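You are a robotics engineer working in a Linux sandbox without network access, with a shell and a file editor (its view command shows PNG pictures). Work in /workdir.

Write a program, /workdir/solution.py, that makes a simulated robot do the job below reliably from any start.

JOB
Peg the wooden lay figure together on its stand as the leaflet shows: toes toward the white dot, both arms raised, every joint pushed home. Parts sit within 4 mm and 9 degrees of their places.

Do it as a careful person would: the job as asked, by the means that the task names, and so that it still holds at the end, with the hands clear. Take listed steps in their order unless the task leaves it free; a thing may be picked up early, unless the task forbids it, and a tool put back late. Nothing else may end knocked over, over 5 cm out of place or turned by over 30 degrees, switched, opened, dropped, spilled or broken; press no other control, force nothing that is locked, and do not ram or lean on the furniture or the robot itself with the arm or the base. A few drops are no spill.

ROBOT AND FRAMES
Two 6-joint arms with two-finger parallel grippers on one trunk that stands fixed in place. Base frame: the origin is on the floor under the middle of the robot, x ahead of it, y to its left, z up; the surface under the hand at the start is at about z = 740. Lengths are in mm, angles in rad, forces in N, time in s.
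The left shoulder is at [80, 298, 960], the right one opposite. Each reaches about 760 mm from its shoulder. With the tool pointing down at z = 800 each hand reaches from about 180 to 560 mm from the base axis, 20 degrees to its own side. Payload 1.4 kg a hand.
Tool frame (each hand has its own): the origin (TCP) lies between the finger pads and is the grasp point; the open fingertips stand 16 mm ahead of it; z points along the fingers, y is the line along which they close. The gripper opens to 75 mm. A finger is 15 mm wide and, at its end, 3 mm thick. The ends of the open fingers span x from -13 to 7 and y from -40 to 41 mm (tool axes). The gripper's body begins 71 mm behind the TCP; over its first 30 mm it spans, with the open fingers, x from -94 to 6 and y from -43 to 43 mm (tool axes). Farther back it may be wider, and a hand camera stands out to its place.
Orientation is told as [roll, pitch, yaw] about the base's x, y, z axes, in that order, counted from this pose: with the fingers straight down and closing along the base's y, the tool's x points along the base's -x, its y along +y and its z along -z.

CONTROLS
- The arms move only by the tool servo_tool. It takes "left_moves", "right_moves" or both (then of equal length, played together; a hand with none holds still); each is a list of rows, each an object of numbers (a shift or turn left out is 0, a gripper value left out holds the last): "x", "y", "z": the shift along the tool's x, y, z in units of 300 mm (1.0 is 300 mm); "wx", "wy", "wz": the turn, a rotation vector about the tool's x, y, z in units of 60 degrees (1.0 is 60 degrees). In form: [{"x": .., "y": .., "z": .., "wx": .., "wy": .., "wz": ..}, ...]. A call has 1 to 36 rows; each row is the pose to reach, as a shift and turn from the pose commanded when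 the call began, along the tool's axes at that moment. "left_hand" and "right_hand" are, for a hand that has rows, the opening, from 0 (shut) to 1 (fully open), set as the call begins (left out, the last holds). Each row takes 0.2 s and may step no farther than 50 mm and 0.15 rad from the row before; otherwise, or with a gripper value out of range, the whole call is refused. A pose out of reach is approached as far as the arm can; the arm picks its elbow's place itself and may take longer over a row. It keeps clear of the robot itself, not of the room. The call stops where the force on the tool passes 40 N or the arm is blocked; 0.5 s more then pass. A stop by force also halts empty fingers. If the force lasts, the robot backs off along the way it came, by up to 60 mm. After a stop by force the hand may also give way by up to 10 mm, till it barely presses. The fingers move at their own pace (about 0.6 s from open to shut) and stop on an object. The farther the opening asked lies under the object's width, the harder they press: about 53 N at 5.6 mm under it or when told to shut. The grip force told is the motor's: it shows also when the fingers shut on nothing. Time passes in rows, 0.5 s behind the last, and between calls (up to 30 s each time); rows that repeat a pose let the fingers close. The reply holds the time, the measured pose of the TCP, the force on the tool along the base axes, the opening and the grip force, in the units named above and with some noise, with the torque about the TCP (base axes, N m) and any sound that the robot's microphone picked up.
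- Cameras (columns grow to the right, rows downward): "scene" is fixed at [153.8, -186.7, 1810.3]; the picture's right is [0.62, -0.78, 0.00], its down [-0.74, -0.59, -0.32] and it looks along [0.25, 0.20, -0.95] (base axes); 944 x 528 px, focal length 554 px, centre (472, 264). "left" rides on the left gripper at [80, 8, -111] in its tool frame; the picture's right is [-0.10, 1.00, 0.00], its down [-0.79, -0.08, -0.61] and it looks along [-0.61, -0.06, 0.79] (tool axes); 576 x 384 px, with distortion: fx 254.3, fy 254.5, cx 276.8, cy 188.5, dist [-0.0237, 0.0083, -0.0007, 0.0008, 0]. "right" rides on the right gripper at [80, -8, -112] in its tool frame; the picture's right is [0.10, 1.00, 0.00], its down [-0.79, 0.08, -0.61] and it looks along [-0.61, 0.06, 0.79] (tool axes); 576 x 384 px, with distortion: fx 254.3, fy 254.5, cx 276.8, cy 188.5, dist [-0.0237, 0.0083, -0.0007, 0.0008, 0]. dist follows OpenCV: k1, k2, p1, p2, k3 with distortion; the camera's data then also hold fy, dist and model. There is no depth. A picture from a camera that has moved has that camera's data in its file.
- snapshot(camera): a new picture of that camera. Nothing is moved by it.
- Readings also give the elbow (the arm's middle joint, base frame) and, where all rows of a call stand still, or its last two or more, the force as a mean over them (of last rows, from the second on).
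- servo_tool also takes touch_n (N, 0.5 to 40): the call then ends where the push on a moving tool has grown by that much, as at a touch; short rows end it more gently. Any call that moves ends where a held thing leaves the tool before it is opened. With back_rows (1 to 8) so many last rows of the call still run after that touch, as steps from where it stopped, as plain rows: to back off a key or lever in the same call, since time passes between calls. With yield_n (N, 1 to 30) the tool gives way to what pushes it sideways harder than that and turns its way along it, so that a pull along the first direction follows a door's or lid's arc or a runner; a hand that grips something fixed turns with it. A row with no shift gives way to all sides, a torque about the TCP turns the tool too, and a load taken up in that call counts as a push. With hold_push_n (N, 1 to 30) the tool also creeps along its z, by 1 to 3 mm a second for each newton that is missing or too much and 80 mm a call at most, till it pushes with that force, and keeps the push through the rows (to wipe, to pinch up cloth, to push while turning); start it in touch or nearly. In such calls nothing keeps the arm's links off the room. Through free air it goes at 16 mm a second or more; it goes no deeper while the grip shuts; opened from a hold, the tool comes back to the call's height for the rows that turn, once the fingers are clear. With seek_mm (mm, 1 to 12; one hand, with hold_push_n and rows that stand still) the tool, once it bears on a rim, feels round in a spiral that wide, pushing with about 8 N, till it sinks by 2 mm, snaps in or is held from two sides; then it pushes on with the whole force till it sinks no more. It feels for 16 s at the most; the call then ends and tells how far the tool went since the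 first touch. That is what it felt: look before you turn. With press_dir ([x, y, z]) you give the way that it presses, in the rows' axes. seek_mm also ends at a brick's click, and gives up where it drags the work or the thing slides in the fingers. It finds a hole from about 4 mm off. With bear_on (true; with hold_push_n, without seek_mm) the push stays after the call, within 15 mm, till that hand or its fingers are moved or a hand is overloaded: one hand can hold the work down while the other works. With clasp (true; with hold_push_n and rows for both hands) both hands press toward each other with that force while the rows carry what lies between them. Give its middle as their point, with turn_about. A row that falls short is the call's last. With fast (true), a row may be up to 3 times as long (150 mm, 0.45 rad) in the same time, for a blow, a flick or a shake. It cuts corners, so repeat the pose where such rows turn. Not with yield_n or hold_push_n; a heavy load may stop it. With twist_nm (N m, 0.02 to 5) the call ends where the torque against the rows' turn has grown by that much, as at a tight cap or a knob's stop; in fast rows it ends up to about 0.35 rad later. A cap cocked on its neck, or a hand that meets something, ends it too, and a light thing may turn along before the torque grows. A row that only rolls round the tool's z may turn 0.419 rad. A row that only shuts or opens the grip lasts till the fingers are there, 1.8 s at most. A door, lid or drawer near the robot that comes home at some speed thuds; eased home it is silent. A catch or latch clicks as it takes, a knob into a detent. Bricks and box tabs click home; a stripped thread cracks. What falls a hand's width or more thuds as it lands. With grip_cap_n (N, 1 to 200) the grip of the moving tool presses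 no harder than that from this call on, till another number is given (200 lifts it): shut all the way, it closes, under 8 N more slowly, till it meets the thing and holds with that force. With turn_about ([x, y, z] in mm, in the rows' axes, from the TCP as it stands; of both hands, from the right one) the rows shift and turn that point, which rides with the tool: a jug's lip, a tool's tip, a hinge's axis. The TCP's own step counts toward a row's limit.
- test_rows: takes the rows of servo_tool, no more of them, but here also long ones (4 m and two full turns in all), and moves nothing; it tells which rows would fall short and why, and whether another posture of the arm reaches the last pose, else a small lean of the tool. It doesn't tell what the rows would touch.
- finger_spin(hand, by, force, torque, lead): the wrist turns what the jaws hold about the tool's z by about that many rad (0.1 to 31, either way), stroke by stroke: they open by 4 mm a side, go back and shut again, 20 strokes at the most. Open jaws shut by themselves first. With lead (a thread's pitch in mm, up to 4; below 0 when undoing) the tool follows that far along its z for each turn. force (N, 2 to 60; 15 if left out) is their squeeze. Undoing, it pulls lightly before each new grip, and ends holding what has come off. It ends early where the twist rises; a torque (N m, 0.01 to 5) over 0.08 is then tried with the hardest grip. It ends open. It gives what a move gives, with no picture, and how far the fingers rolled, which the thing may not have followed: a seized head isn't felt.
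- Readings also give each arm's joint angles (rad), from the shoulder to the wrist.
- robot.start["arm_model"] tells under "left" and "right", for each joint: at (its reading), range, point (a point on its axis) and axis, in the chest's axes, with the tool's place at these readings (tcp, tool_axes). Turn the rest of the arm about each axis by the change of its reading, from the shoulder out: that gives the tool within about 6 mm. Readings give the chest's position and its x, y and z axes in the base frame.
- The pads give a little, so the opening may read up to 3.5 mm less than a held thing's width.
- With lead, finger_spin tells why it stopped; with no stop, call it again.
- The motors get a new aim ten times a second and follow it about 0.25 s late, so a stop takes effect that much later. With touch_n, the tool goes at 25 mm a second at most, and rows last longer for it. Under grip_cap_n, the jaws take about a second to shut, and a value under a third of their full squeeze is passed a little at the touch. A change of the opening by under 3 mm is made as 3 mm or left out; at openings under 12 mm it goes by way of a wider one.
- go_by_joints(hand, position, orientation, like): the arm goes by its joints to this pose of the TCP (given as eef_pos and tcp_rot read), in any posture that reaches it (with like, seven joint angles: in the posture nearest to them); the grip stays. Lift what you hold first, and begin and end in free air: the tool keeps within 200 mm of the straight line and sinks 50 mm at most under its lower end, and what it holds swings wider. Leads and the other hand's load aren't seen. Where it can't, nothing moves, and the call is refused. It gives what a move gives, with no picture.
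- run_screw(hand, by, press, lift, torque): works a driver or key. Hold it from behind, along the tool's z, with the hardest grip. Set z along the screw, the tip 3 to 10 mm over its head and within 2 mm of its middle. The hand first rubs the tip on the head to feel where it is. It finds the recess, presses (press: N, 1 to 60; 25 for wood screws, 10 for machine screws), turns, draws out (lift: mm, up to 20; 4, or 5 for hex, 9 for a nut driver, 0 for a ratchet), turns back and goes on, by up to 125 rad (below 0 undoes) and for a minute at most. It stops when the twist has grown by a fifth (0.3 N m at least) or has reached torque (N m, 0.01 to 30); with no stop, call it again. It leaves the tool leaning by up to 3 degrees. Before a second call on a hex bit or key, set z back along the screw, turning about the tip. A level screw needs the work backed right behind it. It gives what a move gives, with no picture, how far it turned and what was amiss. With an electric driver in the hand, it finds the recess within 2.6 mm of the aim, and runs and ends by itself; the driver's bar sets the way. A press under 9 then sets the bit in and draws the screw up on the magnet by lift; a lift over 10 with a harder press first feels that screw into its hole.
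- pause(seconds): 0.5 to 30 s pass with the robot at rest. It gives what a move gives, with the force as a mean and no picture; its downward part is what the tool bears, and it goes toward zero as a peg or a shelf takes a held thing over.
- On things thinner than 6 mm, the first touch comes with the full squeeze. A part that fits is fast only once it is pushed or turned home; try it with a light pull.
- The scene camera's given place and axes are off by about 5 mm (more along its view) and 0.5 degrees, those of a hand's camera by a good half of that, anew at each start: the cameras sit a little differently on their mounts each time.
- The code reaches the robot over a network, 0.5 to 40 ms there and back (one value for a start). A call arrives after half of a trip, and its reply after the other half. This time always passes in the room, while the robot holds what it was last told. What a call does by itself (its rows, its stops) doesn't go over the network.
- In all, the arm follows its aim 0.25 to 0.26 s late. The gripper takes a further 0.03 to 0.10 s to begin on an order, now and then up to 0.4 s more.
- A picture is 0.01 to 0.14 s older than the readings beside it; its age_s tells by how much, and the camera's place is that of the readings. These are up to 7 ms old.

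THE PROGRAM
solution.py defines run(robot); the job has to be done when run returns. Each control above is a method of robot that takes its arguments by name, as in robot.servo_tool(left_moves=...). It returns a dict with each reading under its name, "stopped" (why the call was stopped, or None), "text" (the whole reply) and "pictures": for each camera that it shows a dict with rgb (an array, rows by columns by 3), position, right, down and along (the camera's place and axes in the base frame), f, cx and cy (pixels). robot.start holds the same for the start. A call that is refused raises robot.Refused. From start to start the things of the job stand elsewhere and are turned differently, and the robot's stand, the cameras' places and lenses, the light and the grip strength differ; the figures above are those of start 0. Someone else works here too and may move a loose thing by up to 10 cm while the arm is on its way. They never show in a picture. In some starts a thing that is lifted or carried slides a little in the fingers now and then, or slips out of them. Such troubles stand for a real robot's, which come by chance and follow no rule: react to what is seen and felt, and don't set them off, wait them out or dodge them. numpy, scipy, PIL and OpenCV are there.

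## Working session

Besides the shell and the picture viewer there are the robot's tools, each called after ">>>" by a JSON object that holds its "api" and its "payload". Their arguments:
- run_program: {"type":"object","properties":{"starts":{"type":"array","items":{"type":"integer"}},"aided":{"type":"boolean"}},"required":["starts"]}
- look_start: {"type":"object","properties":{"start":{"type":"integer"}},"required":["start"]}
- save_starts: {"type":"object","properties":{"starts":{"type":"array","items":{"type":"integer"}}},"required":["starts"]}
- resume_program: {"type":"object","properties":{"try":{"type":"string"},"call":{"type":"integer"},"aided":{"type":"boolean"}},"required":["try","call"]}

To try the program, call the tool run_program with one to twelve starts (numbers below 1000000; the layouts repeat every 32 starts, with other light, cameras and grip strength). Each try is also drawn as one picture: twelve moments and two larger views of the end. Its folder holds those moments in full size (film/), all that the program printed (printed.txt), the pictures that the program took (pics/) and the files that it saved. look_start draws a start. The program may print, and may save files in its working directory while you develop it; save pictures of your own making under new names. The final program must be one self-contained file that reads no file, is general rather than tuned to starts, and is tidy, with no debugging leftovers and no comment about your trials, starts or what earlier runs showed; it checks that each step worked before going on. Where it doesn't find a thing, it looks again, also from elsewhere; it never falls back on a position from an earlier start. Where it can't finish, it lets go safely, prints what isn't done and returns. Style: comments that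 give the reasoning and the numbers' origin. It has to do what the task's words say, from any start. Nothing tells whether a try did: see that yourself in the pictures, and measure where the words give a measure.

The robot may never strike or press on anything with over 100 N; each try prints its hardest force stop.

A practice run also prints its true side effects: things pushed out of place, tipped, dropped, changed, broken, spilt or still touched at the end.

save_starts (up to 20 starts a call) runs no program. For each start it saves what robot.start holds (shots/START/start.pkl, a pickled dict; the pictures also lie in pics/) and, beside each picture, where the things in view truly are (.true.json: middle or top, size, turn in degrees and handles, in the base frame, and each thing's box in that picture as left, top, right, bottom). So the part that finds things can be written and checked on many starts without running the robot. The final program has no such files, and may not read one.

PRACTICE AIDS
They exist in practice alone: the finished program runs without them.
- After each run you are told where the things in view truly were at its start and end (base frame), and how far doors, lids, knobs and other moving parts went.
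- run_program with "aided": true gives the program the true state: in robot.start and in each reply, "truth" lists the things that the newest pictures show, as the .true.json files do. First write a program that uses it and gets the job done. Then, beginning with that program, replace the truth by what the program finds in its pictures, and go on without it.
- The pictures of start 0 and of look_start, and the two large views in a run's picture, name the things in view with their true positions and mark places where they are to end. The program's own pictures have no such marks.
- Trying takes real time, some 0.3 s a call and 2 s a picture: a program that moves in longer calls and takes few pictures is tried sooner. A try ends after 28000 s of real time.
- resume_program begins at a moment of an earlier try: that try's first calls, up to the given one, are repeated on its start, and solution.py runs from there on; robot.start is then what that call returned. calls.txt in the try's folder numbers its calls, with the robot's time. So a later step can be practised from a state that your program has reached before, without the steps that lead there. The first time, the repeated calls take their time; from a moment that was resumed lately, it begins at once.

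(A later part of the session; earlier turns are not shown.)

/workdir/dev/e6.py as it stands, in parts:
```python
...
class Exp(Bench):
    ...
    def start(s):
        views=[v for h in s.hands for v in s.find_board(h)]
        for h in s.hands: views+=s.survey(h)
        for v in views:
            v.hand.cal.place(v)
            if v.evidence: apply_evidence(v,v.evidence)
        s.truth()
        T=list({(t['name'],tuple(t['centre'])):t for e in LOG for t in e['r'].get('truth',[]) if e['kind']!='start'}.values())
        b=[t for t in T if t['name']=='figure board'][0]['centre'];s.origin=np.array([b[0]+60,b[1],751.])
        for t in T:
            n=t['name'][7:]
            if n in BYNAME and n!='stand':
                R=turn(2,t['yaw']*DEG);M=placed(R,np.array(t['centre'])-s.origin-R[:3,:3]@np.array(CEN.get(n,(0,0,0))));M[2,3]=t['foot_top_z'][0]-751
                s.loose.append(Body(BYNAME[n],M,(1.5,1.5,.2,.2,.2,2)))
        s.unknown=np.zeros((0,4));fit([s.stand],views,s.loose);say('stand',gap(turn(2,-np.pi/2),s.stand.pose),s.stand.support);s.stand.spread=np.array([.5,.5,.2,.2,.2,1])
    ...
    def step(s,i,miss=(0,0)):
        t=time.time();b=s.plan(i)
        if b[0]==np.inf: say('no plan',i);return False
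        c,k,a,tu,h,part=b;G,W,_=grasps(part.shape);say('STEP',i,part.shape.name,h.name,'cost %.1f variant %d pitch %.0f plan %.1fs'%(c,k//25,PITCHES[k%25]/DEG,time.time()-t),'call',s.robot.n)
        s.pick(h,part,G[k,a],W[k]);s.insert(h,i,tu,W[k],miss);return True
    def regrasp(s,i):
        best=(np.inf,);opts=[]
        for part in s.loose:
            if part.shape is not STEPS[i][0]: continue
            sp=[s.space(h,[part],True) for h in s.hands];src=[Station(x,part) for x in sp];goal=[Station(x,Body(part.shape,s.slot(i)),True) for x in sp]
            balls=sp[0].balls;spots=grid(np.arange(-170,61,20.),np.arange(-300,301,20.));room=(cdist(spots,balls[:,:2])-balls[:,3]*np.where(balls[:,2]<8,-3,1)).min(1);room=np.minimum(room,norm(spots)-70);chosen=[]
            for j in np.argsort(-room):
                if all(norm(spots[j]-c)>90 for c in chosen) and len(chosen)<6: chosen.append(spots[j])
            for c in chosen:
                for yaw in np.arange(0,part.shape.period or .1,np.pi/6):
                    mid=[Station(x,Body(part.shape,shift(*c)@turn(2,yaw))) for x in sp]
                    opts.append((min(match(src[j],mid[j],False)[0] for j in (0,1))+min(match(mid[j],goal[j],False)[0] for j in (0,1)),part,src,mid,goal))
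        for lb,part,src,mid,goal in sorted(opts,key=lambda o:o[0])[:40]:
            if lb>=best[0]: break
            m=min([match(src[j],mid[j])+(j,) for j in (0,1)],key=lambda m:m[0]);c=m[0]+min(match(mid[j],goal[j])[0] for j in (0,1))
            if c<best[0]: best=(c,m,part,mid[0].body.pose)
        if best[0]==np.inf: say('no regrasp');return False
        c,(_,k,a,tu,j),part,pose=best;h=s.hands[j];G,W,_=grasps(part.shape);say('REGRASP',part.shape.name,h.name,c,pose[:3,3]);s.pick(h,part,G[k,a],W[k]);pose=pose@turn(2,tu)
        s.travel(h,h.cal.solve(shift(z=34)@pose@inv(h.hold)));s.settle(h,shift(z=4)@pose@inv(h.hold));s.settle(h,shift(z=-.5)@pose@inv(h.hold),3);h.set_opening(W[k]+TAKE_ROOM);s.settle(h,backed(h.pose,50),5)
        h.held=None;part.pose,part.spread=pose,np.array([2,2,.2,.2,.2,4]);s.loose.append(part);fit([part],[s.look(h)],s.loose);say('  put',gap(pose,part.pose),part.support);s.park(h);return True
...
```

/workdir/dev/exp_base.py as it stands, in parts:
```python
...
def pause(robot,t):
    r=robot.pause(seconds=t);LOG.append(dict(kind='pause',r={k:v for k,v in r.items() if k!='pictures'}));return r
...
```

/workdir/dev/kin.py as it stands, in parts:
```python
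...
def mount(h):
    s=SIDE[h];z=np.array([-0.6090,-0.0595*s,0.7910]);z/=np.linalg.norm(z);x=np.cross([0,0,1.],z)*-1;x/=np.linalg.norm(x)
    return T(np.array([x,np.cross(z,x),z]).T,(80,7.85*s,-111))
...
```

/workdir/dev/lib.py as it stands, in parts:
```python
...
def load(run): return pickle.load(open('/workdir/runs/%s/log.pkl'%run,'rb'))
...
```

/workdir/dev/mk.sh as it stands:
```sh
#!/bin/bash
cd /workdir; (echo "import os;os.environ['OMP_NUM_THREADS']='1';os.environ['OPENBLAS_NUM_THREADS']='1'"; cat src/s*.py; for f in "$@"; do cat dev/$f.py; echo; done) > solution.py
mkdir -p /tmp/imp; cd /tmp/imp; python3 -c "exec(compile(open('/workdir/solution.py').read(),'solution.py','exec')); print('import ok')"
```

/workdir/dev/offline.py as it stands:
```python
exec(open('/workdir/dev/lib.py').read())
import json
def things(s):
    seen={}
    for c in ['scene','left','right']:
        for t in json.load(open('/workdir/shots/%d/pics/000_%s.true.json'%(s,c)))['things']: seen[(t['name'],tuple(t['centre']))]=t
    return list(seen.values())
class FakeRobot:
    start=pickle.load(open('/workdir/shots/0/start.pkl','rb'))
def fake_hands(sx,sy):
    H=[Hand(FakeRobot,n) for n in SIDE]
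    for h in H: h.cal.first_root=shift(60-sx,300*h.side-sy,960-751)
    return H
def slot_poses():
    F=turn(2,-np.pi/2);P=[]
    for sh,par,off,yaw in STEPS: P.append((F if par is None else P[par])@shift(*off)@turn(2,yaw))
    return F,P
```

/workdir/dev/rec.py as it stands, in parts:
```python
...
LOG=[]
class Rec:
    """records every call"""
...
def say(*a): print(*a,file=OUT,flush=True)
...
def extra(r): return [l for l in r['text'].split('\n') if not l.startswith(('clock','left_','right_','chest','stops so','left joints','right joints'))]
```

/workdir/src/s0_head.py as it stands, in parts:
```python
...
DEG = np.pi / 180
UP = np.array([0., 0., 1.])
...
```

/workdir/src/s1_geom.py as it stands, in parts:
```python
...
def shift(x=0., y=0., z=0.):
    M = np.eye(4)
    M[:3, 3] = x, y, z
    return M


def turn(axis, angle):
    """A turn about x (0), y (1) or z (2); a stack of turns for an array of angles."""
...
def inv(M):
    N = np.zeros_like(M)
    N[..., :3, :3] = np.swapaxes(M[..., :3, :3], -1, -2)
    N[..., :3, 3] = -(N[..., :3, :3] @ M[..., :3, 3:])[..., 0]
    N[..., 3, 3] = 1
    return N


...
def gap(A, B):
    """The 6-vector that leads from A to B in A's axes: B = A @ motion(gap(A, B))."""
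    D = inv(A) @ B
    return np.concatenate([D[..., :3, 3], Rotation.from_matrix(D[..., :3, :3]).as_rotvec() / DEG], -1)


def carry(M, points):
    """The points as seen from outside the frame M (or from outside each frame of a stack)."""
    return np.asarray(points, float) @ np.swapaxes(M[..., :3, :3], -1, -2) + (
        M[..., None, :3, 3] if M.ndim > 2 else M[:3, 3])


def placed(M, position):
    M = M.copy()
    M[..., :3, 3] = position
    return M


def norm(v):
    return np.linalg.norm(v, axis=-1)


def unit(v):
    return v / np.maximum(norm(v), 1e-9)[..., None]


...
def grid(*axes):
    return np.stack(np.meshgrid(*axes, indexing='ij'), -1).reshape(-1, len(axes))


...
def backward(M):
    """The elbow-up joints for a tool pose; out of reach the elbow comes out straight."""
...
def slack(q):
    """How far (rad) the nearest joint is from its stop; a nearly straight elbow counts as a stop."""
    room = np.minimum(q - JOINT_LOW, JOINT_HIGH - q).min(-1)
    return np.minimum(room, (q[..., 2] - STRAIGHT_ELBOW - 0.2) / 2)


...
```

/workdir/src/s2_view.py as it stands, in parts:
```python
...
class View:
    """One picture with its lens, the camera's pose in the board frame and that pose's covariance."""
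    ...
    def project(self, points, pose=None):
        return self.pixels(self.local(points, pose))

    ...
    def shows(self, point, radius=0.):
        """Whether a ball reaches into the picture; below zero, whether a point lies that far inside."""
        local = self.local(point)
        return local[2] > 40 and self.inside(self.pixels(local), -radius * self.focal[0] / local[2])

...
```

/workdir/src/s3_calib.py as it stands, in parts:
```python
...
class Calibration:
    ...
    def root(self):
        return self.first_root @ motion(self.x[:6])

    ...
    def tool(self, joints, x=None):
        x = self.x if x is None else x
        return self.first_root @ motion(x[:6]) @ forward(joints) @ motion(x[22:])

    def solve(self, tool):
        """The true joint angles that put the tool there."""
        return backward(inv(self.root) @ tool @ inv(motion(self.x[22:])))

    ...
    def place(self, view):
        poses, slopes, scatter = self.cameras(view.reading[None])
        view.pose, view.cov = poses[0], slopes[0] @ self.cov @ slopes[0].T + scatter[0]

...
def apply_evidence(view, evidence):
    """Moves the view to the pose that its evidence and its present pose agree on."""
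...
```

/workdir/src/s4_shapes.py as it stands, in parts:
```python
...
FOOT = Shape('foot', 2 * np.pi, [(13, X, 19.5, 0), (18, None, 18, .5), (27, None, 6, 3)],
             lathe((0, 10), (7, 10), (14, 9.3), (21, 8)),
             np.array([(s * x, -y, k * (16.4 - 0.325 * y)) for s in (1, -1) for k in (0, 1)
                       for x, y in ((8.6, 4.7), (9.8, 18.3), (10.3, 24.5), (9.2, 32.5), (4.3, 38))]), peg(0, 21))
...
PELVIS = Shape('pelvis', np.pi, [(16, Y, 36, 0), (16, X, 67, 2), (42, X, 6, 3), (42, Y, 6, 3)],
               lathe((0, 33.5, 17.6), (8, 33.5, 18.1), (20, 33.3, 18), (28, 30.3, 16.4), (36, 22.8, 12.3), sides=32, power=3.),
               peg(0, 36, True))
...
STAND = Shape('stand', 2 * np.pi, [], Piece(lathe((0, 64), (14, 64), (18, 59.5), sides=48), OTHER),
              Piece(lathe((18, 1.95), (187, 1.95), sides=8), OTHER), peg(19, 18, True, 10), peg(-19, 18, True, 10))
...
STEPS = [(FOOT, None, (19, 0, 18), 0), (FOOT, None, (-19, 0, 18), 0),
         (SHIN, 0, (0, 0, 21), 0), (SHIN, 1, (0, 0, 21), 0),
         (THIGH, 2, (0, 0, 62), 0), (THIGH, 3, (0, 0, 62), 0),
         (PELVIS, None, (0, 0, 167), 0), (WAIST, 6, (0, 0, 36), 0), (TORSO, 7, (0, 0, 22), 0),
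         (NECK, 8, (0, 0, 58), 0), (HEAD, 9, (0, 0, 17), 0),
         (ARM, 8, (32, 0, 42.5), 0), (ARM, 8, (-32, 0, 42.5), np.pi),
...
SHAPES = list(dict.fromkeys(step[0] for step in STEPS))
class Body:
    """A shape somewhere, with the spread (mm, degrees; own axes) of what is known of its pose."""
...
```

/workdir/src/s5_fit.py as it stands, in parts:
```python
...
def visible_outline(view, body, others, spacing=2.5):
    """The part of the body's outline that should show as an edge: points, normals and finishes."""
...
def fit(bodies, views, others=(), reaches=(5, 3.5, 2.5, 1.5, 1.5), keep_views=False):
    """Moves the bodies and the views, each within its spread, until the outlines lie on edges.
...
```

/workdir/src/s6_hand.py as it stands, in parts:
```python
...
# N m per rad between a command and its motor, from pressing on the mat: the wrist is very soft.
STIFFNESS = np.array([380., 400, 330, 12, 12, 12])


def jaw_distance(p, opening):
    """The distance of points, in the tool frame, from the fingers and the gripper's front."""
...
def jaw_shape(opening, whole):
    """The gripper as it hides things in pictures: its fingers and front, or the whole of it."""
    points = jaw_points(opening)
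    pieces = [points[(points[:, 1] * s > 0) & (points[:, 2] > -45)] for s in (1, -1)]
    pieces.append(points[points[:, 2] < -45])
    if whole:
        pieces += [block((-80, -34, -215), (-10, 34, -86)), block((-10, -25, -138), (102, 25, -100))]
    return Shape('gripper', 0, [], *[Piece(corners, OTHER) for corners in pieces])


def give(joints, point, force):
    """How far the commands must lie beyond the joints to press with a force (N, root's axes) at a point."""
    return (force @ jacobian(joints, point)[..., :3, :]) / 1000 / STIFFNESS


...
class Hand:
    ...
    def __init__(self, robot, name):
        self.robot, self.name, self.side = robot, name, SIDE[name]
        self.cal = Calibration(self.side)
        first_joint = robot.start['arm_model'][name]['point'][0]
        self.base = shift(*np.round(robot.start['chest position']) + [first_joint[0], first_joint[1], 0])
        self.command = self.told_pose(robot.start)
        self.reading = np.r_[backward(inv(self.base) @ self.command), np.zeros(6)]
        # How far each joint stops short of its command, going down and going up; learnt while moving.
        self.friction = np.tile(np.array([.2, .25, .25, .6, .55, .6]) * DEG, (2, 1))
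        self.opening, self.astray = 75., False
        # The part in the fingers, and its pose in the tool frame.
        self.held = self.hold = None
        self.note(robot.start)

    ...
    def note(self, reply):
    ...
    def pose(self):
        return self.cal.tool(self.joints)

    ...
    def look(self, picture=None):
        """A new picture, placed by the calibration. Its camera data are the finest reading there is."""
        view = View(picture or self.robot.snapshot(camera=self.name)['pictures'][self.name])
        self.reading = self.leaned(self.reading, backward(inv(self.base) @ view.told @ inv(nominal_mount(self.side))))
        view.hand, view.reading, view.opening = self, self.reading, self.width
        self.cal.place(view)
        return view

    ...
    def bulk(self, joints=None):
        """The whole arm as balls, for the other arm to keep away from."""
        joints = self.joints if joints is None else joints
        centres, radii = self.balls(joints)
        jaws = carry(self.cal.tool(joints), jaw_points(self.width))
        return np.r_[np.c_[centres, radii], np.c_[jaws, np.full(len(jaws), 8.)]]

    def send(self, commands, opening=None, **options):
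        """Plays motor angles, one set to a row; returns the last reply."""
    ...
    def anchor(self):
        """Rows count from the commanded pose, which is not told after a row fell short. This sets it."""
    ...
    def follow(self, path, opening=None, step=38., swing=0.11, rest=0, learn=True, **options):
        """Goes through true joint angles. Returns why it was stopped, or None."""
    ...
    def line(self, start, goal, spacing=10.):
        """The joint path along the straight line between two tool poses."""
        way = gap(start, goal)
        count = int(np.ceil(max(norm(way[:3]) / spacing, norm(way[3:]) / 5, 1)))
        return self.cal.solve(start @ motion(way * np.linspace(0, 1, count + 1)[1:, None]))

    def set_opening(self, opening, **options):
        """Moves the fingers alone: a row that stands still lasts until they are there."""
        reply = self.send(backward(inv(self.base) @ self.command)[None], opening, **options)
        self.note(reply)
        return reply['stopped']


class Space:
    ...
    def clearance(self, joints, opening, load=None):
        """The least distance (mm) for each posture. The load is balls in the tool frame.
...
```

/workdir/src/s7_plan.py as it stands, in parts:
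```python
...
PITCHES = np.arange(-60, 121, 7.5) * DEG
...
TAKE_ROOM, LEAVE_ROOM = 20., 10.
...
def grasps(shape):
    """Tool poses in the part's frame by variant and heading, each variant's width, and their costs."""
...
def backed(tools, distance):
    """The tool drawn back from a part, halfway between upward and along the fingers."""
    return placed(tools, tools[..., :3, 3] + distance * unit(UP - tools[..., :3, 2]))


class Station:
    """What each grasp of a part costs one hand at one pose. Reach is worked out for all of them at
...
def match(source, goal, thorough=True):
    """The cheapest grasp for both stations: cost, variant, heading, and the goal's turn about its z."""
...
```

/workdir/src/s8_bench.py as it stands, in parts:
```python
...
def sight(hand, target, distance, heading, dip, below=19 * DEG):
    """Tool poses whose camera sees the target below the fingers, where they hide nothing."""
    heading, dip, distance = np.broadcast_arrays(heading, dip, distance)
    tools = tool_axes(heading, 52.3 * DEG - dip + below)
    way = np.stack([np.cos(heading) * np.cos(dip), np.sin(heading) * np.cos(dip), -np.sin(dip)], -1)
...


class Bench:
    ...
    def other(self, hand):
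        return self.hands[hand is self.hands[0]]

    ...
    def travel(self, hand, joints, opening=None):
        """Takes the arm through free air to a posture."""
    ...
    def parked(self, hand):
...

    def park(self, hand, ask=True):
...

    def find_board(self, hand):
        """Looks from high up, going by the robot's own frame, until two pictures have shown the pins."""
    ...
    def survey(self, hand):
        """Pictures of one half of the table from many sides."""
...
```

```bash
cd /workdir
python3 - <<'E'
import re
p='/workdir/src/s6_hand.py';s=open(p).read()
s=s.replace('''    def set_opening(self''','''    def creep(self, tool, way=None):
        """A short move in free air that ends, as it began, with each joint on the same side of its
        play and friction; so what a picture has told of the arm's error still holds afterwards."""
        goal = self.cal.solve(tool)
        way = self.way if way is None else way
        self.way = way
        return self.follow([goal - way * RUN_UP, goal - way * RUN_UP, goal - 0.3 * way * RUN_UP, goal], rest=1)

    def press(self, point, force, sink=0.):
        """Bears on a point with a force (both in the board frame), and follows it down by sink mm.

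        The wrist gives far more one way than the other, so a command straight below would push aslant."""
        back = inv(self.cal.root)
        lowered = self.cal.solve(shift(z=-sink) @ self.pose) - self.joints
        goal = self.reading[:6] + lowered + give(self.joints, carry(back, point), back[:3, :3] @ force)
        reply = self.send(np.linspace(backward(inv(self.base) @ self.command), goal, 4)[[1, 2, 3, 3]])
        self.note(reply)
        return reply['stopped']

    def set_opening(self''')
s=s.replace('''STIFFNESS = np.array([380., 400, 330, 12, 12, 12])
''','''STIFFNESS = np.array([380., 400, 330, 12, 12, 12])
# A run-up that takes each joint through its play and moves the tool by a few mm.
RUN_UP = np.array([.4, .25, .25, .5, .6, .8]) * DEG
''')
s=s.replace('''        self.opening, self.astray = 75., False
''','''        self.opening, self.astray, self.way = 75., False, np.ones(6)
''')
open(p,'w').write(s)
E
cat > dev/state.py <<'E'
import io
class _P(pickle.Pickler):
    def persistent_id(s,o):
        if isinstance(o,Rec): return ('robot',)
        if isinstance(o,Shape): return ('shape',o.name)
        if isinstance(o,type) and o.__name__ in globals() and globals()[o.__name__] is o and o.__module__ not in('numpy','builtins') and not o.__module__.startswith('scipy'): return ('class',o.__name__)
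    def reducer_override(s,o):
        if isinstance(o,(Bench,Hand,Calibration,Body,View)):
            d=dict(o.__dict__)
            if isinstance(o,View): d['cache']={};d['own_jaws']=[];d['other_jaws']=[]
            return (copyreg._reconstructor,(type(o),object,None),d)
        return NotImplemented
import copyreg
def dump(obj,name):
    with open(name,'wb') as f: _P(f).dump(obj)
def undump(name,robot):
    class U(pickle.Unpickler):
        def persistent_load(s,p):
            if p[0]=='robot': return robot
            if p[0]=='shape': return {x.name:x for x in SHAPES+[STAND]}[p[1]]
            return globals()[p[1]]
    return U(open(name,'rb')).load()
E
cat > dev/e8.py <<'E'
CEN={'foot':(0,-14,16.5),'arm':(26.2,0,14.5)}
BYNAME={s.name:s for s in SHAPES+[STAND]}
def crop(v,c,r,n=300):
    eye=v.pose[:3,3];d=c-eye;L=norm(d);d=d/L;right=unit(np.cross(d,UP));down=np.cross(d,right)
    g=(np.arange(n)-(n-1)/2)/(n/2)*r;P=c+g[None,:,None]*right+g[:,None,None]*down
    uv=v.project(P).astype(np.float32)
    return cv2.remap(v.rgb,uv[...,0],uv[...,1],cv2.INTER_CUBIC),(lambda Q:(lambda q:np.stack([q@right,q@down],-1)/(q@d)[...,None]*L/r*(n/2)+(n-1)/2)(Q-eye))
STRIP=[]
def tile(v,c,bodies,text,r=50):
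    im,pr=crop(v,c,r,260)
    for b in bodies:
        if not v.shows(b.centre,b.shape.radius): continue
        for q in pr(carry(b.pose,visible_outline(v,b,bodies,5)[0])): cv2.circle(im,tuple(np.round(q*16).astype(int).tolist()),10,(0,255,0),-1,cv2.LINE_AA,4)
    cv2.putText(im,text,(3,14),0,.45,(255,255,0),1);STRIP.append(im)
def flush(name,n=6):
    if not STRIP: return
    while len(STRIP)%n: STRIP.append(STRIP[0]*0)
    cv2.imwrite(name+'.jpg',np.vstack([np.hstack(STRIP[i:i+n]) for i in range(0,len(STRIP),n)])[...,::-1]);STRIP.clear()
class Exp(Bench):
    def truth(s): return s.robot.snapshot(camera='scene')['truth']
    def show(s,T=None):
        say('   truth',[(t['name'][7:],*np.round(np.array(t['centre'])-s.origin).astype(int).tolist(),round(t['yaw']),t['tilt']) for t in T or s.truth() if t['name'][7:] in BYNAME and norm((np.array(t['centre'])-s.origin)[:2])<100])
    def start(s):
        views=[v for h in s.hands for v in s.find_board(h)]
        for h in s.hands: views+=s.survey(h)
        for v in views:
            v.hand.cal.place(v)
            if v.evidence: apply_evidence(v,v.evidence)
        s.truth()
        T=list({(t['name'],tuple(t['centre'])):t for e in LOG for t in e['r'].get('truth',[]) if e['kind']!='start'}.values())
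        b=[t for t in T if t['name']=='figure board'][0]['centre'];s.origin=np.array([b[0]+60,b[1],751.])
        for t in T:
            n=t['name'][7:]
            if n in BYNAME and n!='stand':
                R=turn(2,t['yaw']*DEG);M=placed(R,np.array(t['centre'])-s.origin-R[:3,:3]@np.array(CEN.get(n,(0,0,0))));M[2,3]=t['foot_top_z'][0]-751
                s.loose.append(Body(BYNAME[n],M,(1.5,1.5,.2,.2,.2,2)))
        s.unknown=np.zeros((0,4));fit([s.stand],views,s.loose);say('stand',gap(turn(2,-np.pi/2),s.stand.pose),s.stand.support);s.stand.spread=np.array([.5,.5,.2,.2,.2,1])
        dump((s,views,T),'survey.pkl')
    def slot(s,i):
        sh,par,off,yaw=STEPS[i];return (s.stand if par is None else s.seated[par]).pose@shift(*off)@turn(2,yaw)
    def plan(s,i):
        best=(np.inf,)
        for h in s.hands:
            for part in s.loose:
                if part.shape is STEPS[i][0]:
                    sp=s.space(h,[part],True);m=match(Station(sp,part),Station(sp,Body(part.shape,s.slot(i)),True))
                    if m[0]<best[0]: best=m+(h,part)
        return best
    def pick(s,h,part,G,width):
        if not s.parked(s.other(h)) and s.space(h,[part]).clearance(h.cal.solve(np.array([part.pose@G,backed(part.pose@G,50)])),75).min()<s.space(h,[part],True).clearance(h.cal.solve(np.array([part.pose@G,backed(part.pose@G,50)])),75).min(): s.park(s.other(h))
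        s.travel(h,h.cal.solve(backed(part.pose@G,50)),min(width+TAKE_ROOM,75))
        v=s.look(h);p0=part.pose;fit([part],[v],s.loose+s.figure,keep_views=True);fix=h.pose@h.cal.mount@inv(v.pose)
        h.follow(h.line(h.pose,fix@part.pose@G),rest=1);hold=inv(h.pose)@fix@part.pose
        h.set_opening(0);s.loose.remove(part);h.held,h.hold=part,hold
        h.follow(h.line(h.pose,shift(z=34)@h.pose),rest=1);s.measure_hold(h,s.look(h),(1.5,1.5,1.5,3,3,4));say('  width',h.width,width,'hold',gap(inv(G),h.hold),'%.2f'%part.support)
    def measure_hold(s,h,v,spread):
        part=h.held;tool=v.pose@inv(h.cal.mount);part.pose,part.spread=tool@h.hold,np.array(spread,float);cov=v.cov;v.cov=np.eye(6)*1e-6
        fit([part],[v],s.figure);v.cov=cov;h.hold=inv(tool)@part.pose
    def post(s,h,tools,joint):
        """watcher's posture"""
        w=s.other(h);q=h.cal.solve(tools);part=Body(h.held.shape,tools[0]@h.hold)
        space=s.space(w,alone=True);space.balls=np.r_[space.balls,part.balls,np.concatenate([h.bulk(x) for x in q])+[0,0,0,4]]
        out=joint-w.cal.root[:3,3];swing,dip,dist=grid(np.arange(-60,61,10)*DEG,np.array([0,10,20,30,42])*DEG,[190,225,265,310]).T
        heading=np.arctan2(out[1],out[0])+swing;poses=sight(w,joint,dist,heading,dip,15*DEG);J=w.cal.solve(poses)
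        own=unit((joint-(tools[0]@h.cal.mount)[:3,3])[:2]);across=abs(np.cos(heading)*own[1]-np.sin(heading)*own[0])
        score=np.where(slack(J)>.1,(across+.1)*200/dist*np.cos(dip),0);order=np.argsort(-score)[:120];order=order[score[order]>0]
        order=order[space.clearance(J[order],75)>12][:25];jaws=Body(jaw_shape(round(h.width),True),tools[0]);best=[]
        for k in order:
            v=View.__new__(View);v.__dict__.update(s.lens.__dict__);v.pose=poses[k]@w.cal.mount;v.own_jaws=[Body(jaw_shape(75,False),inv(w.cal.mount))];v.other_jaws=[jaws]
            n=[]
            for b in [part]+s.figure:
                if norm(b.centre-joint)<b.shape.radius+30:
                    P=carry(b.pose,visible_outline(v,b,[part]+s.figure)[0]);n.append((norm(P-joint)<45).sum())
            best.append((score[k]*np.sqrt(1/(1/(n[0]+1)+1/(sum(n[1:])+1))),k,n))
        best.sort(key=lambda b:-b[0]);k=best[0][1];say('  post across %.2f dip %.0f dist %.0f'%(across[k],dip[k]/DEG,dist[k]),best[0][2]);return J[k]
    def sense(s,h,i,turn_,tag,own=True,spread=(1.5,1.5,1.5,1.5,1.5,2)):
        part=h.held or s.part;w=s.other(h);views=[s.look(x,learn=False) for x in ([w,h] if own else [w])]
        for v in views: v.cov=v.cov+np.diag([.5,.5,.5,.1,.1,.1])**2
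        if h.held: part.pose=h.pose@h.hold
        p0=part.pose;part.spread=np.array(spread,float);near=[b for b in s.figure if norm(b.centre-part.centre)<b.shape.radius+130];old=[b.pose for b in near]
        fit([part]+near,views,s.loose+[b for b in s.figure if b not in near],keep_views=True)
        if h.held and own: h.hold=inv(h.pose)@part.pose
        e=gap(s.slot(i)@turn(2,turn_),part.pose);par=STEPS[i][1];par=s.stand if par is None else s.seated[par]
        say('    %-7s e'%tag,e,'moved',gap(p0,part.pose)[:3],'%.2f'%part.support,'parent',gap(old[near.index(par)],par.pose) if par in near else '','%.2f'%par.support,'F',h.force)
        for v in views: tile(v,s.slot(i)[:3,3]+[0,0,10],[part]+s.figure,tag)
        if not own:
            for b,p in zip(near,old): b.pose=p
        return e
    def insert(s,h,i,turn_,width):
        part=h.held;seat=lambda z:s.slot(i)@shift(0,0,z)@turn(2,turn_)@inv(h.hold);top=20 if part.shape is PELVIS else 10 if part.shape is FOOT else 12;w=s.other(h)
        J=s.post(h,np.array([seat(top+4),seat(0),seat(top+26),backed(seat(0),50)]),s.slot(i)[:3,3]+[0,0,top])
        s.travel(h,h.cal.solve(seat(top+26)));s.travel(w,J,75)
        way=np.sign(h.cal.solve(seat(0))-h.cal.solve(seat(top)));way[way==0]=1
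        for attempt in range(3):
            for k in range(4):
                h.creep(seat(top+4),way);e=s.sense(h,i,turn_,'hover')
                if norm(e[:2])<1.3 and norm(e[3:])<1.5: break
            h.follow(h.line(h.pose,seat(top-6),3),rest=1,learn=False);d=gap(seat(0)@h.hold,h.pose@h.hold);say('  entered',d,h.force)
            if d[2]<top-3: break
            s.sense(h,i,turn_,'stuck',False);h.follow(h.line(h.pose,seat(top+6)),learn=False)
        h.follow(h.line(h.pose,seat(0),3),rest=1,learn=False);say('  down',gap(seat(0)@h.hold,h.pose@h.hold),h.force);s.sense(h,i,turn_,'down',False,(1.5,1.5,3,1.5,1.5,2))
        joint=s.slot(i)[:3,3];aim=unit(np.r_[joint[:2]*min(1,35/(norm(joint[:2])+1e-6)),0]-joint) if norm(joint[:2])>35 else -UP;hold=h.hold
        for F in FORCES:
            for f in (F*.6,F,F):
                st=h.press(joint,f*aim,1.);x=extra(s.robot.last)
                if st or x: say('  !!',st,x)
            h.hold=inv(h.pose)@part.pose;s.sense(h,i,turn_,'push %d'%F,False,(1.5,1.5,3,1.5,1.5,2));s.show(s.robot.last['truth'])
            h.press(joint,F*.4*aim);h.press(joint,0*aim);h.press(joint,0*aim)
            if PULL:
                for f in (3,6,6): h.press(joint,f*UP)
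                h.hold=hold;s.sense(h,i,turn_,'pull',False,(2,2,4,1.5,1.5,2));s.show(s.robot.last['truth'])
                h.follow(h.line(h.pose,seat(0),3),rest=1,learn=False)
        h.set_opening(min(width+LEAVE_ROOM,75));s.part=part;h.held=None;h.follow(h.line(h.pose,backed(h.pose,50)),rest=1)
        part.pose=s.slot(i)@turn(2,turn_);s.sense(h,i,turn_,'done',True,(1,1,2,1.5,1.5,3));s.show(s.robot.last['truth']);flush('%02d'%i)
        part.spread=np.array([.4,.4,.3,.4,.4,1.]);s.seated[i]=part;part.pose=part.pose@turn(2,-turn_)
    def step(s,i):
        t=time.time();b=s.plan(i)
        if b[0]==np.inf: say('no plan',i);return False
        c,k,a,tu,h,part=b;G,W,_=grasps(part.shape);say('STEP',i,part.shape.name,h.name,'cost %.1f variant %d pitch %.0f plan %.1fs'%(c,k//25,PITCHES[k%25]/DEG,time.time()-t),'call',s.robot.n)
        s.pick(h,part,G[k,a],W[k]);s.insert(h,i,tu,W[k]);return True
    def regrasp(s,i):
        best=(np.inf,);opts=[]
        for part in s.loose:
            if part.shape is not STEPS[i][0]: continue
            sp=[s.space(h,[part],True) for h in s.hands];src=[Station(x,part) for x in sp];goal=[Station(x,Body(part.shape,s.slot(i)),True) for x in sp]
            balls=sp[0].balls;spots=grid(np.arange(-170,61,20.),np.arange(-300,301,20.));room=(cdist(spots,balls[:,:2])-balls[:,3]*np.where(balls[:,2]<8,-3,1)).min(1);room=np.minimum(room,norm(spots)-70);chosen=[]
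            for j in np.argsort(-room):
                if all(norm(spots[j]-c)>90 for c in chosen) and len(chosen)<6: chosen.append(spots[j])
            for c in chosen:
                for yaw in np.arange(0,part.shape.period or .1,np.pi/6):
                    mid=[Station(x,Body(part.shape,shift(*c)@turn(2,yaw))) for x in sp]
                    opts.append((min(match(src[j],mid[j],False)[0] for j in (0,1))+min(match(mid[j],goal[j],False)[0] for j in (0,1)),part,src,mid,goal))
        for lb,part,src,mid,goal in sorted(opts,key=lambda o:o[0])[:40]:
            if lb>=best[0]: break
            m=min([match(src[j],mid[j])+(j,) for j in (0,1)],key=lambda m:m[0]);c=m[0]+min(match(mid[j],goal[j])[0] for j in (0,1))
            if c<best[0]: best=(c,m,part,mid[0].body.pose)
        if best[0]==np.inf: say('no regrasp');return False
        c,(_,k,a,tu,j),part,pose=best;h=s.hands[j];G,W,_=grasps(part.shape);say('REGRASP',part.shape.name,h.name,c,pose[:3,3]);s.park(s.other(h));s.pick(h,part,G[k,a],W[k]);pose=pose@turn(2,tu)
        s.travel(h,h.cal.solve(shift(z=34)@pose@inv(h.hold)));h.follow(h.line(h.pose,shift(z=-.5)@pose@inv(h.hold)),rest=1);h.set_opening(min(75,W[k]+TAKE_ROOM));h.follow(h.line(h.pose,backed(h.pose,50)),rest=1)
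        h.held=None;part.pose,part.spread=pose,np.array([2,2,.2,.2,.2,4]);s.loose.append(part);fit([part],[s.look(h)],s.loose);say('  put',gap(pose,part.pose),part.support);s.park(h);return True
FORCES=(10,26);PULL=True;RESUME=None;LAST=9
def run(robot):
    robot=Rec(robot)
    if RESUME: s=undump(RESUME,robot);robot.n=s.n
    else: s=Exp(robot);s.start();s.lens=View(robot.start['pictures']['left'])
    for i in range(len(s.seated),LAST):
        s.n=robot.n;dump(s,'step%02d.pkl'%i)
        if not(s.step(i) or s.regrasp(i) and s.step(i)): break
E
dev/mk.sh rec state e8
```

```text
import ok
```

>>> {"api": "run_program", "payload": {"starts": [0], "aided": true}}

```text
start 0: the program crashed; ended at 341 s after 248 calls; force stops 1, the hardest at 43 N; side effects: lf thigh0 is still touched; picture: runs/012_start0/film.png
truly, at the start (base frame, mm): figure foot middle [470.0, 405.0, 767.0], turned -90.0 degrees; figure foot middle [410.0, 1.0, 767.0], turned 33.0 degrees; figure shin middle [635.0, 268.0, 777.0], turned 5.0 degrees; figure shin middle [350.0, 65.0, 788.0], turned -87.0 degrees; figure thigh middle [551.0, 342.0, 790.0], turned -38.0 degrees; figure thigh middle [331.0, -84.0, 790.0], turned 55.0 degrees; figure pelvis middle [301.0, 221.0, 775.0], turned 165.0 degrees; figure waist ball middle [500.0, -91.0, 768.0], turned -3.0 degrees; figure torso middle [339.0, 443.0, 786.0], turned -79.0 degrees; figure neck middle [575.0, 279.0, 765.0], turned -2.0 degrees; figure head middle [504.0, -266.0, 773.0], turned 149.0 degrees; figure arm middle [376.0, 272.0, 766.0], turned -177.0 degrees; figure arm middle [390.0, -234.0, 766.0], turned -118.0 degrees; figure forearm middle [396.0, 351.0, 779.0], turned -102.0 degrees; figure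 forearm middle [506.0, -161.0, 779.0], turned -2.0 degrees; figure hand middle [568.0, 407.0, 769.0], turned 62.0 degrees
truly, at the end (base frame, mm): figure foot middle [422.0, 428.0, 767.0], turned -94.0 degrees; figure foot middle [494.0, 100.0, 787.0], turned -90.0 degrees; figure shin middle [508.0, 100.0, 829.0], turned -89.0 degrees; figure shin middle [314.0, 43.0, 762.0], turned -62.0 degrees; figure thigh middle [552.0, 342.0, 823.0], turned -38.0 degrees; figure thigh middle [331.0, -84.0, 790.0], turned 55.0 degrees; figure pelvis middle [301.0, 221.0, 775.0], turned 165.0 degrees; figure waist ball middle [500.0, -91.0, 768.0], turned -3.0 degrees; figure torso middle [339.0, 443.0, 786.0], turned -79.0 degrees; figure neck middle [575.0, 279.0, 765.0], turned -2.0 degrees; figure head middle [504.0, -266.0, 773.0], turned 149.0 degrees; figure arm middle [376.0, 272.0, 766.0], turned -177.0 degrees; figure arm middle [390.0, -234.0, 766.0], turned -118.0 degrees; figure forearm middle [396.0, 351.0, 779.0], turned -102.0 degrees; figure forearm middle [506.0, -161.0, 779.0], turned -2.0 degrees; figure hand middle [568.0, 407.0, 769.0], turned 62.0 degrees
Traceback (most recent call last):
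  File "solution.py", line 1499, in run
    if not(s.step(i) or s.regrasp(i) and s.step(i)): break
           ~~~~~~^^^
  File "solution.py", line 1471, in step
    s.pick(h,part,G[k,a],W[k]);s.insert(h,i,tu,W[k]);return True
                               ~~~~~~~~^^^^^^^^^^^^^
  File "solution.py", line 1443, in insert
    s.travel(h,h.cal.solve(seat(top+26)));s.travel(w,J,75)
    ~~~~~~~~^^^^^^^^^^^^^^^^^^^^^^^^^^^^^
  File "solution.py", line 1261, in travel
    raise Trouble(f'the {hand.name} arm finds no free way')
<run_path>.Trouble: the left arm finds no free way
```

```bash
cd /workdir; cut -c1-190 runs/012_start0/out.txt
```

```text
stand [-0.16  0.12 -0.11 -0.   -0.05  0.22] 0.8303571428571429
no plan 0
REGRASP foot left 6.66108413078236 [-110.   80.    0.]
  width 0.0 18.0 hold [ 0.18 -0.51  1.05 -0.06  0.2  -0.65] 0.11
  put [ 0.27  1.02 -0.   -0.    0.   -0.79] 0.09411764705882353
STEP 0 foot right cost 5.7 variant 5 pitch 52 plan 2.3s call 57
  width 0.0 18.0 hold [-1.8  -1.79  0.38  0.33 -0.7  -0.33] 0.25
  post across 1.00 dip 10 dist 225 [np.int64(38), np.int64(74)]
    hover   e [ 1.01 -1.74 11.26 -1.44 -0.03  0.68] moved [-0.23  0.14  0.66] 0.26 parent [ 0.04 -0.11 -0.02 -0.21  0.08 -0.34] 0.56 F [ 0.1 -0.4  1.4]
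    hover   e [ 2.57  0.45 11.28 -1.7   0.69  0.33] moved [0.94 1.43 0.48] 0.30 parent [-0.1  -0.45 -0.02  0.05  0.02 -0.41] 0.60 F [-2.6 -2.4 -0.2]
    hover   e [ 2.44  0.31 12.06 -0.31  0.8   0.31] moved [1.09 1.24 0.47] 0.29 parent [-0.02 -0.41 -0.04 -0.01  0.18 -0.31] 0.64 F [-0.1  0.4  1.7]
    hover   e [ 1.97 -0.48 12.58 -1.25 -0.92 -0.96] moved [ 0.82 -0.23 -0.08] 0.34 parent [ 0.1  -0.3  -0.   -0.12  0.04  0.21] 0.64 F [ 0.8  1.3 -0.1]
  entered [ 1.44 -0.82  2.63 -0.24 -0.09 -0.01] [-0.6  0.   1.7]
  down [-0.67  0.73  1.96  0.3   0.15 -0.03] [-2.9 -1.7  2.7]
    down    e [-1.34  1.6   2.   -0.93  0.74  0.47] moved [-0.66  0.73  0.06] 0.32 parent [ 0.04 -0.11 -0.01  0.02 -0.11 -0.08] 0.67 F [-2.9 -1.7  2.7]
    push 10 e [-2.44  2.52  4.01 -2.15  0.82 -0.06] moved [-1.08  0.94  1.99] 0.22 parent [ 0.09 -0.09 -0.03  0.03 -0.11  0.02] 0.70 F [ 0.2 -0.3 11.2]
   truth []
    pull    e [-22.14  30.13  42.76   9.86   7.47   0.17] moved [ 0.33 -0.06  0.69] 0.15 parent [-0.05  0.01 -0.02 -0.   -0.15 -0.  ] 0.69 F [ 0.1 -0.8 -3. ]
   truth []
    push 26 e [-21.7   30.23  42.09   9.43   7.62  -0.24] moved [ 0.37 -0.09 -0.59] 0.20 parent [-0.07 -0.03 -0.01  0.03 -0.14  0.27] 0.65 F [ 2.4  0.  27.6]
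   truth []
    pull    e [-16.37  17.39  28.98   5.32   4.75   0.72] moved [-0.51  0.28  0.35] 0.34 parent [ 0.01 -0.   -0.02 -0.01 -0.13 -0.12] 0.65 F [ 0.2  0.6 -1.6]
   truth []
    done    e [-0.2   0.17 -0.32 -0.52 -0.87  0.04] moved [-0.2   0.16 -0.35] 0.19 parent [ 0.01 -0.04 -0.04  0.16 -0.01  0.25] 0.71 F [ 2.9  2.1 -1. ]
   truth []
STEP 1 foot left cost 3.9 variant 5 pitch 52 plan 0.4s call 108
  width 16.0 18.0 hold [-0.35  0.18 -2.04  0.3   1.64 -2.67] 0.61
  post across 0.97 dip 10 dist 225 [np.int64(37), np.int64(59), np.int64(28)]
    hover   e [ 0.44  0.44 13.25 -0.27 -0.14 -0.17] moved [ 0.08 -0.77 -0.47] 0.85 parent [-0.12  0.25 -0.05  0.22 -0.23 -0.09] 0.68 F [-2.6  0.9  0.7]
  entered [ 1.11 -0.01  5.29 -0.33 -0.32 -0.04] [-0.5 -1.   2.3]
  down [ 0.81  0.31  1.44 -0.06 -0.24 -0.08] [-0.5 -0.4  1.8]
    down    e [ 0.79  0.27  1.43 -0.14 -0.21 -0.11] moved [-0.  0.  0.] 0.00 parent [ 0.03  0.07  0.02  0.08 -0.02  0.03] 0.74 F [-0.5 -0.4  1.8]
    push 10 e [ 0.68  0.28  1.39 -0.16 -0.22 -0.14] moved [0. 0. 0.] 0.00 parent [ 0.13  0.08  0.06  0.1  -0.01  0.06] 0.79 F [-3.2 -0.4  9.2]
   truth [('foot', -14, 19, 36, -88, 0)]
    pull    e [ 6.05 -0.35  7.89 -0.05 -2.87 -0.57] moved [-0.  0.  0.] 0.00 parent [-0.1   0.06  0.04  0.08 -0.01 -0.07] 0.73 F [ 2.6  1.4 -1.8]
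   truth [('foot', -14, 18, 42, -89, 1)]
    push 26 e [ 6.11 -0.44  7.91 -0.04 -2.84 -0.61] moved [-0.  0.  0.] 0.00 parent [-0.15  0.15  0.04  0.07 -0.04 -0.03] 0.76 F [ 2.7 -2.1 25.9]
   truth [('foot', -14, 19, 36, -89, 0)]
    pull    e [ 6.48  0.13  7.51  0.52 -2.81 -0.65] moved [0. 0. 0.] 0.00 parent [-0.14  0.06  0.03  0.07 -0.01 -0.  ] 0.76 F [-1.4  2.6 -3.4]
   truth [('foot', -14, 19, 41, -90, 0)]
    done    e [ 0.75 -0.35  0.45 -1.02  0.24  1.41] moved [ 0.63 -0.06  0.5 ] 0.84 parent [-0.07  0.27  0.1   0.09 -0.15 -0.13] 0.80 F [-0.2 -0.2 -1.3]
   truth [('foot', -14, 19, 36, -90, 0)]
STEP 2 shin right cost 1.9 variant 0 pitch 60 plan 1.9s call 151
  width 0.0 21.4 hold [ 0.02 -0.19  1.16 -0.05  1.38 -0.18] 0.35
  post across 0.80 dip 0 dist 190 [np.int64(29), np.int64(51), np.int64(44), np.int64(35)]
    hover   e [ 0.15 -1.6  15.11  0.87 -0.13  0.1 ] moved [0.18 0.6  0.41] 0.26 parent [-0.04  0.57  0.15 -0.33  0.02 -0.15] 0.20 F [-0.8 -0.4  2.3]
    hover   e [-0.23 -0.46 16.3   0.9   0.54 -0.08] moved [0.83 0.55 0.45] 0.14 parent [ 0.36  0.65 -0.08 -0.31  0.11 -0.04] 0.25 F [-0.4 -0.1  2.2]
  entered [ 0.07 -0.64  5.31 -0.12 -0.01 -0.01] [-3.  -2.1  1.4]
  down [ 0.16 -0.87 -0.58 -0.31 -0.04 -0.04] [-0.9 -1.1  1.3]
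    down    e [-0.06  0.59  0.86  1.46  0.05 -0.01] moved [-0.21  1.4   1.49] 0.36 parent [ 0.03 -0.03  0.04  0.02 -0.   -0.01] 0.17 F [-0.9 -1.1  1.3]
    push 10 e [ 0.1   1.03  2.53  2.21  0.47 -0.03] moved [0.16 0.57 1.71] 0.28 parent [ 0.    0.03  0.1  -0.03 -0.03 -0.07] 0.28 F [ 2.   0.6 11.8]
   truth [('foot', -14, 19, 36, -90, 0)]
    pull    e [ 4.7  -7.12 -8.7  -0.78  0.37 -0.37] moved [0.18 0.34 0.68] 0.41 parent [ 0.06 -0.07  0.    0.05  0.03 -0.04] 0.10 F [ 0.4  1.3 -2.6]
   truth [('foot', -14, 19, 36, -90, 0)]
  !! stopped in row 4 (right hand): the force on the tool passed its limit at 43 N (the readings are from after the stop); the commanded pose is now the measured one ['stopped in row 4 (righ
    push 26 e [ 5.27 -7.59 -8.59 -1.27  0.45 -0.29] moved [ 0.56 -0.41  0.11] 0.21 parent [ 0.02 -0.02  0.    0.05  0.01 -0.05] 0.21 F [ 2.9  3.4 22. ]
   truth [('foot', -14, 19, 36, -91, 0)]
    pull    e [ -0.14 -65.19 -42.23 -19.25   0.23  -2.81] moved [-0.37 -0.64  0.82] 0.21 parent [ 0.18 -0.21 -0.02  0.11  0.1   0.07] 0.24 F [-1.8 -4.3  1.4]
   truth [('foot', -13, 20, 36, -90, 0)]
    done    e [ 0.81  0.51 -0.8   1.2  -0.82  0.01] moved [ 0.56  0.44 -0.85] 0.19 parent [-0.17 -0.17 -0.06  0.05 -0.05 -0.  ] 0.14 F [ 3.   2.1 -1.2]
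   truth [('foot', -13, 20, 36, -91, 0)]
STEP 3 shin left cost 3.9 variant 2 pitch 52 plan 0.5s call 196
  width 20.2 21.4 hold [-0.17  1.16  1.53  1.56 -0.31 -1.38] 0.90
  post across 0.90 dip 0 dist 190 [np.int64(46), np.int64(61), np.int64(12), np.int64(51), np.int64(27)]
    hover   e [ 2.01 -1.58 14.88 -0.14 -1.25 -0.81] moved [ 2.   -1.64 -0.11] 0.84 parent [-0.32  0.33 -0.03 -0.14 -0.28  0.84] 0.87 F [-0.9  0.1  0.6]
    hover   e [ 0.82 -0.62 14.25 -0.35 -0.29 -0.48] moved [ 0.66 -0.21 -0.02] 0.80 parent [-0.24  0.4  -0.02  0.   -0.1   0.16] 0.88 F [-1.8  0.1  0.3]
  entered [ 0.22  0.03  5.88 -0.07  0.07 -0.21] [-0.6  0.4  0.9]
  down [-0.03 -0.05  0.59 -0.05  0.02 -0.02] [-0.5  1.   1.5]
    down    e [-0.3   0.47  1.61 -0.36 -0.23 -0.55] moved [-0.37  0.39  0.99] 0.58 parent [-0.12 -0.08 -0.02  0.13  0.07  0.38] 0.69 F [-0.5  1.   1.5]
    push 10 e [-0.48  0.57  1.53 -0.07  0.33 -1.11] moved [-0.23  0.11 -0.04] 0.51 parent [-0.14 -0.07  0.01  0.13 -0.    0.66] 0.80 F [ 2.   0.1 12.5]
   truth [('foot', -13, 20, 37, -90, 2), ('shin', 2, 21, 78, -89, 2)]
    pull    e [ 3.94  0.46  3.98 -0.33  0.22 -1.13] moved [ 0.51  0.19 -1.86] 0.25 parent [ 0.2   0.   -0.08  0.15  0.19  0.18] 0.32 F [-1.9  2.4 -1.2]
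   truth [('foot', -13, 20, 41, -92, 3), ('shin', 3, 19, 82, -89, 2)]
    push 26 e [ 5.51  0.99  3.03 -0.15  0.38 -1.53] moved [ 1.11  0.53 -0.9 ] 0.22 parent [-0.19 -0.09 -0.04  0.09  0.06  0.55] 0.81 F [-1.4  0.5 25.8]
   truth [('foot', -13, 20, 37, -90, 2), ('shin', 2, 21, 78, -89, 2)]
    pull    e [ 4.9   1.17  6.79 -0.85 -0.58 -1.52] moved [ 0.63  0.23 -1.15] 0.30 parent [ 0.33  0.09 -0.12  0.06  0.13  0.22] 0.27 F [-3.3  1.7 -1.3]
   truth [('foot', -12, 20, 44, -93, 5), ('shin', 4, 18, 85, -90, 3)]
    done    e [-0.21  0.3   0.73 -0.03 -0.57 -1.31] moved [-0.37  0.52  0.67] 0.96 parent [-0.19  0.29 -0.06  0.18  0.1   0.53] 0.81 F [-0.4 -0.8 -1.7]
   truth [('foot', -14, 20, 36, -90, 0), ('shin', 0, 20, 78, -89, 0)]
STEP 4 thigh left cost 1.3 variant 0 pitch 52 plan 0.4s call 241
  width 24.6 26 hold [ 0.38 -2.52 -1.6  -2.66 -3.22  1.87] 0.65
  post across 1.00 dip 0 dist 225 [np.int64(43), np.int64(71), np.int64(50), np.int64(30)]
```

View /workdir/runs/012_start0/00.jpg

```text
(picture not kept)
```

View /workdir/runs/012_start0/03.jpg

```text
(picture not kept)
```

```bash
cd /workdir; cat > /tmp/a.py <<'E'
exec(open('/workdir/dev/offline.py').read())
import types
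class U(pickle.Unpickler):
    def persistent_load(s,p):
        if p[0]=='robot': return None
        if p[0]=='shape': return {x.name:x for x in SHAPES+[STAND]}[p[1]]
        return globals().get(p[1],Bench)
s,views,T=U(open('/workdir/runs/012_start0/survey.pkl','rb')).load()
for t in T: print({k:v for k,v in t.items() if k not in('box',)})
E
python3 /tmp/a.py | cut -c1-260
```

```text
{'name': 'figure foot', 'centre': [470.0, 405.0, 767.0], 'size': [21.0, 48.0, 33.0], 'yaw': -90.0, 'tilt': 0, 'foot_top_z': [751.0, 784.0]}
{'name': 'figure foot', 'centre': [410.0, 1.0, 767.0], 'size': [21.0, 48.0, 33.0], 'yaw': 33.0, 'tilt': 0, 'foot_top_z': [751.0, 784.0]}
{'name': 'figure shin', 'centre': [635.0, 268.0, 777.0], 'size': [22.0, 22.0, 74.0], 'yaw': 5.0, 'tilt': 0, 'foot_top_z': [740.0, 814.0]}
{'name': 'figure shin', 'centre': [350.0, 65.0, 788.0], 'size': [22.0, 22.0, 74.0], 'yaw': -87.0, 'tilt': 0, 'foot_top_z': [751.0, 825.0]}
{'name': 'figure thigh', 'centre': [551.0, 342.0, 790.0], 'size': [26.0, 26.0, 78.0], 'yaw': -38.0, 'tilt': 0, 'foot_top_z': [751.0, 829.0]}
{'name': 'figure thigh', 'centre': [331.0, -84.0, 790.0], 'size': [26.0, 26.0, 78.0], 'yaw': 55.0, 'tilt': 0, 'foot_top_z': [751.0, 829.0]}
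{'name': 'figure pelvis', 'centre': [301.0, 221.0, 775.0], 'size': [67.0, 36.0, 48.0], 'yaw': 165.0, 'tilt': 0, 'foot_top_z': [751.0, 799.0]}
{'name': 'figure waist ball', 'centre': [500.0, -91.0, 768.0], 'size': [31.0, 31.0, 34.0], 'yaw': -3.0, 'tilt': 0, 'foot_top_z': [751.0, 785.0]}
{'name': 'figure torso', 'centre': [339.0, 443.0, 786.0], 'size': [80.0, 40.0, 70.0], 'yaw': -79.0, 'tilt': 0, 'foot_top_z': [751.0, 821.0]}
{'name': 'figure neck', 'centre': [575.0, 279.0, 765.0], 'size': [18.0, 18.0, 29.0], 'yaw': -2.0, 'tilt': 0, 'foot_top_z': [751.0, 780.0]}
{'name': 'figure head', 'centre': [504.0, -266.0, 773.0], 'size': [33.0, 33.0, 44.0], 'yaw': 149.0, 'tilt': 0, 'foot_top_z': [751.0, 795.0]}
{'name': 'figure arm', 'centre': [376.0, 272.0, 766.0], 'size': [74.0, 22.0, 29.0], 'yaw': -177.0, 'tilt': 0, 'foot_top_z': [751.0, 780.0]}
{'name': 'figure arm', 'centre': [390.0, -234.0, 766.0], 'size': [74.0, 22.0, 29.0], 'yaw': -118.0, 'tilt': 0, 'foot_top_z': [751.0, 780.0]}
{'name': 'figure forearm', 'centre': [396.0, 351.0, 779.0], 'size': [17.0, 17.0, 56.0], 'yaw': -102.0, 'tilt': 0, 'foot_top_z': [751.0, 807.0]}
{'name': 'figure forearm', 'centre': [506.0, -161.0, 779.0], 'size': [17.0, 17.0, 56.0], 'yaw': -2.0, 'tilt': 0, 'foot_top_z': [751.0, 807.0]}
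{'name': 'figure hand', 'centre': [568.0, 407.0, 769.0], 'size': [22.0, 14.0, 36.0], 'yaw': 62.0, 'tilt': 0, 'foot_top_z': [751.0, 787.0]}
{'name': 'figure hand', 'centre': [542.0, -174.0, 769.0], 'size': [22.0, 14.0, 36.0], 'yaw': -57.0, 'tilt': 0, 'foot_top_z': [751.0, 787.0]}
{'name': 'figure stand', 'centre': [508.0, 80.0, 844.0], 'size': [128.0, 128.0, 187.0], 'yaw': -90.0, 'tilt': 0, 'foot_top_z': [751.0, 938.0]}
{'name': 'figure board', 'centre': [448.0, 80.0, 749.0], 'size': [760.0, 320.0, 18.0], 'yaw': -90.0, 'tilt': 0, 'foot_top_z': [740.0, 758.0]}
```

```bash
cd /workdir; cat > dev/e9.py <<'E'
def run(robot):
    robot=Rec(robot);s=undump('/workdir/runs/012_start0/step04.pkl',robot);h,w=s.hands;part=s.seated[3];joint=part.pose[:3,3]
    def shot(tag):
        v=s.look(w,learn=False);say(tag,h.force,extra(robot.last));s.show(robot.last['truth']);tile(v,joint+[0,0,5],[],tag,40)
    T=backed(h.pose,-50);h.follow(h.line(h.pose,T),rest=1);h.set_opening(0);T=h.pose;shot('grip')
    for F in (0,18,34):
        for f in (F*.5,F,F,F): st=h.press(joint,-f*UP);say(st,extra(robot.last),h.force)
        shot('push %d'%F);r=robot.pause(seconds=1.);say(extra(r))
        for f in (F*.4,0,0): h.press(joint,-f*UP)
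        h.set_opening(32);h.follow(h.line(h.pose,T),rest=1);h.set_opening(0);shot('regrip')
        for z in (4,8):
            h.follow(h.line(h.pose,shift(z=z)@T,1),rest=1,learn=False);shot('up %d'%z)
        h.follow(h.line(h.pose,T,2),rest=1,learn=False)
    for z in (8,14,25):
        h.follow(h.line(h.pose,shift(z=z)@T,1),rest=1,learn=False);shot('up %d'%z)
    flush('a',5)
E
dev/mk.sh rec state e8 e9
```

```text
import ok
```

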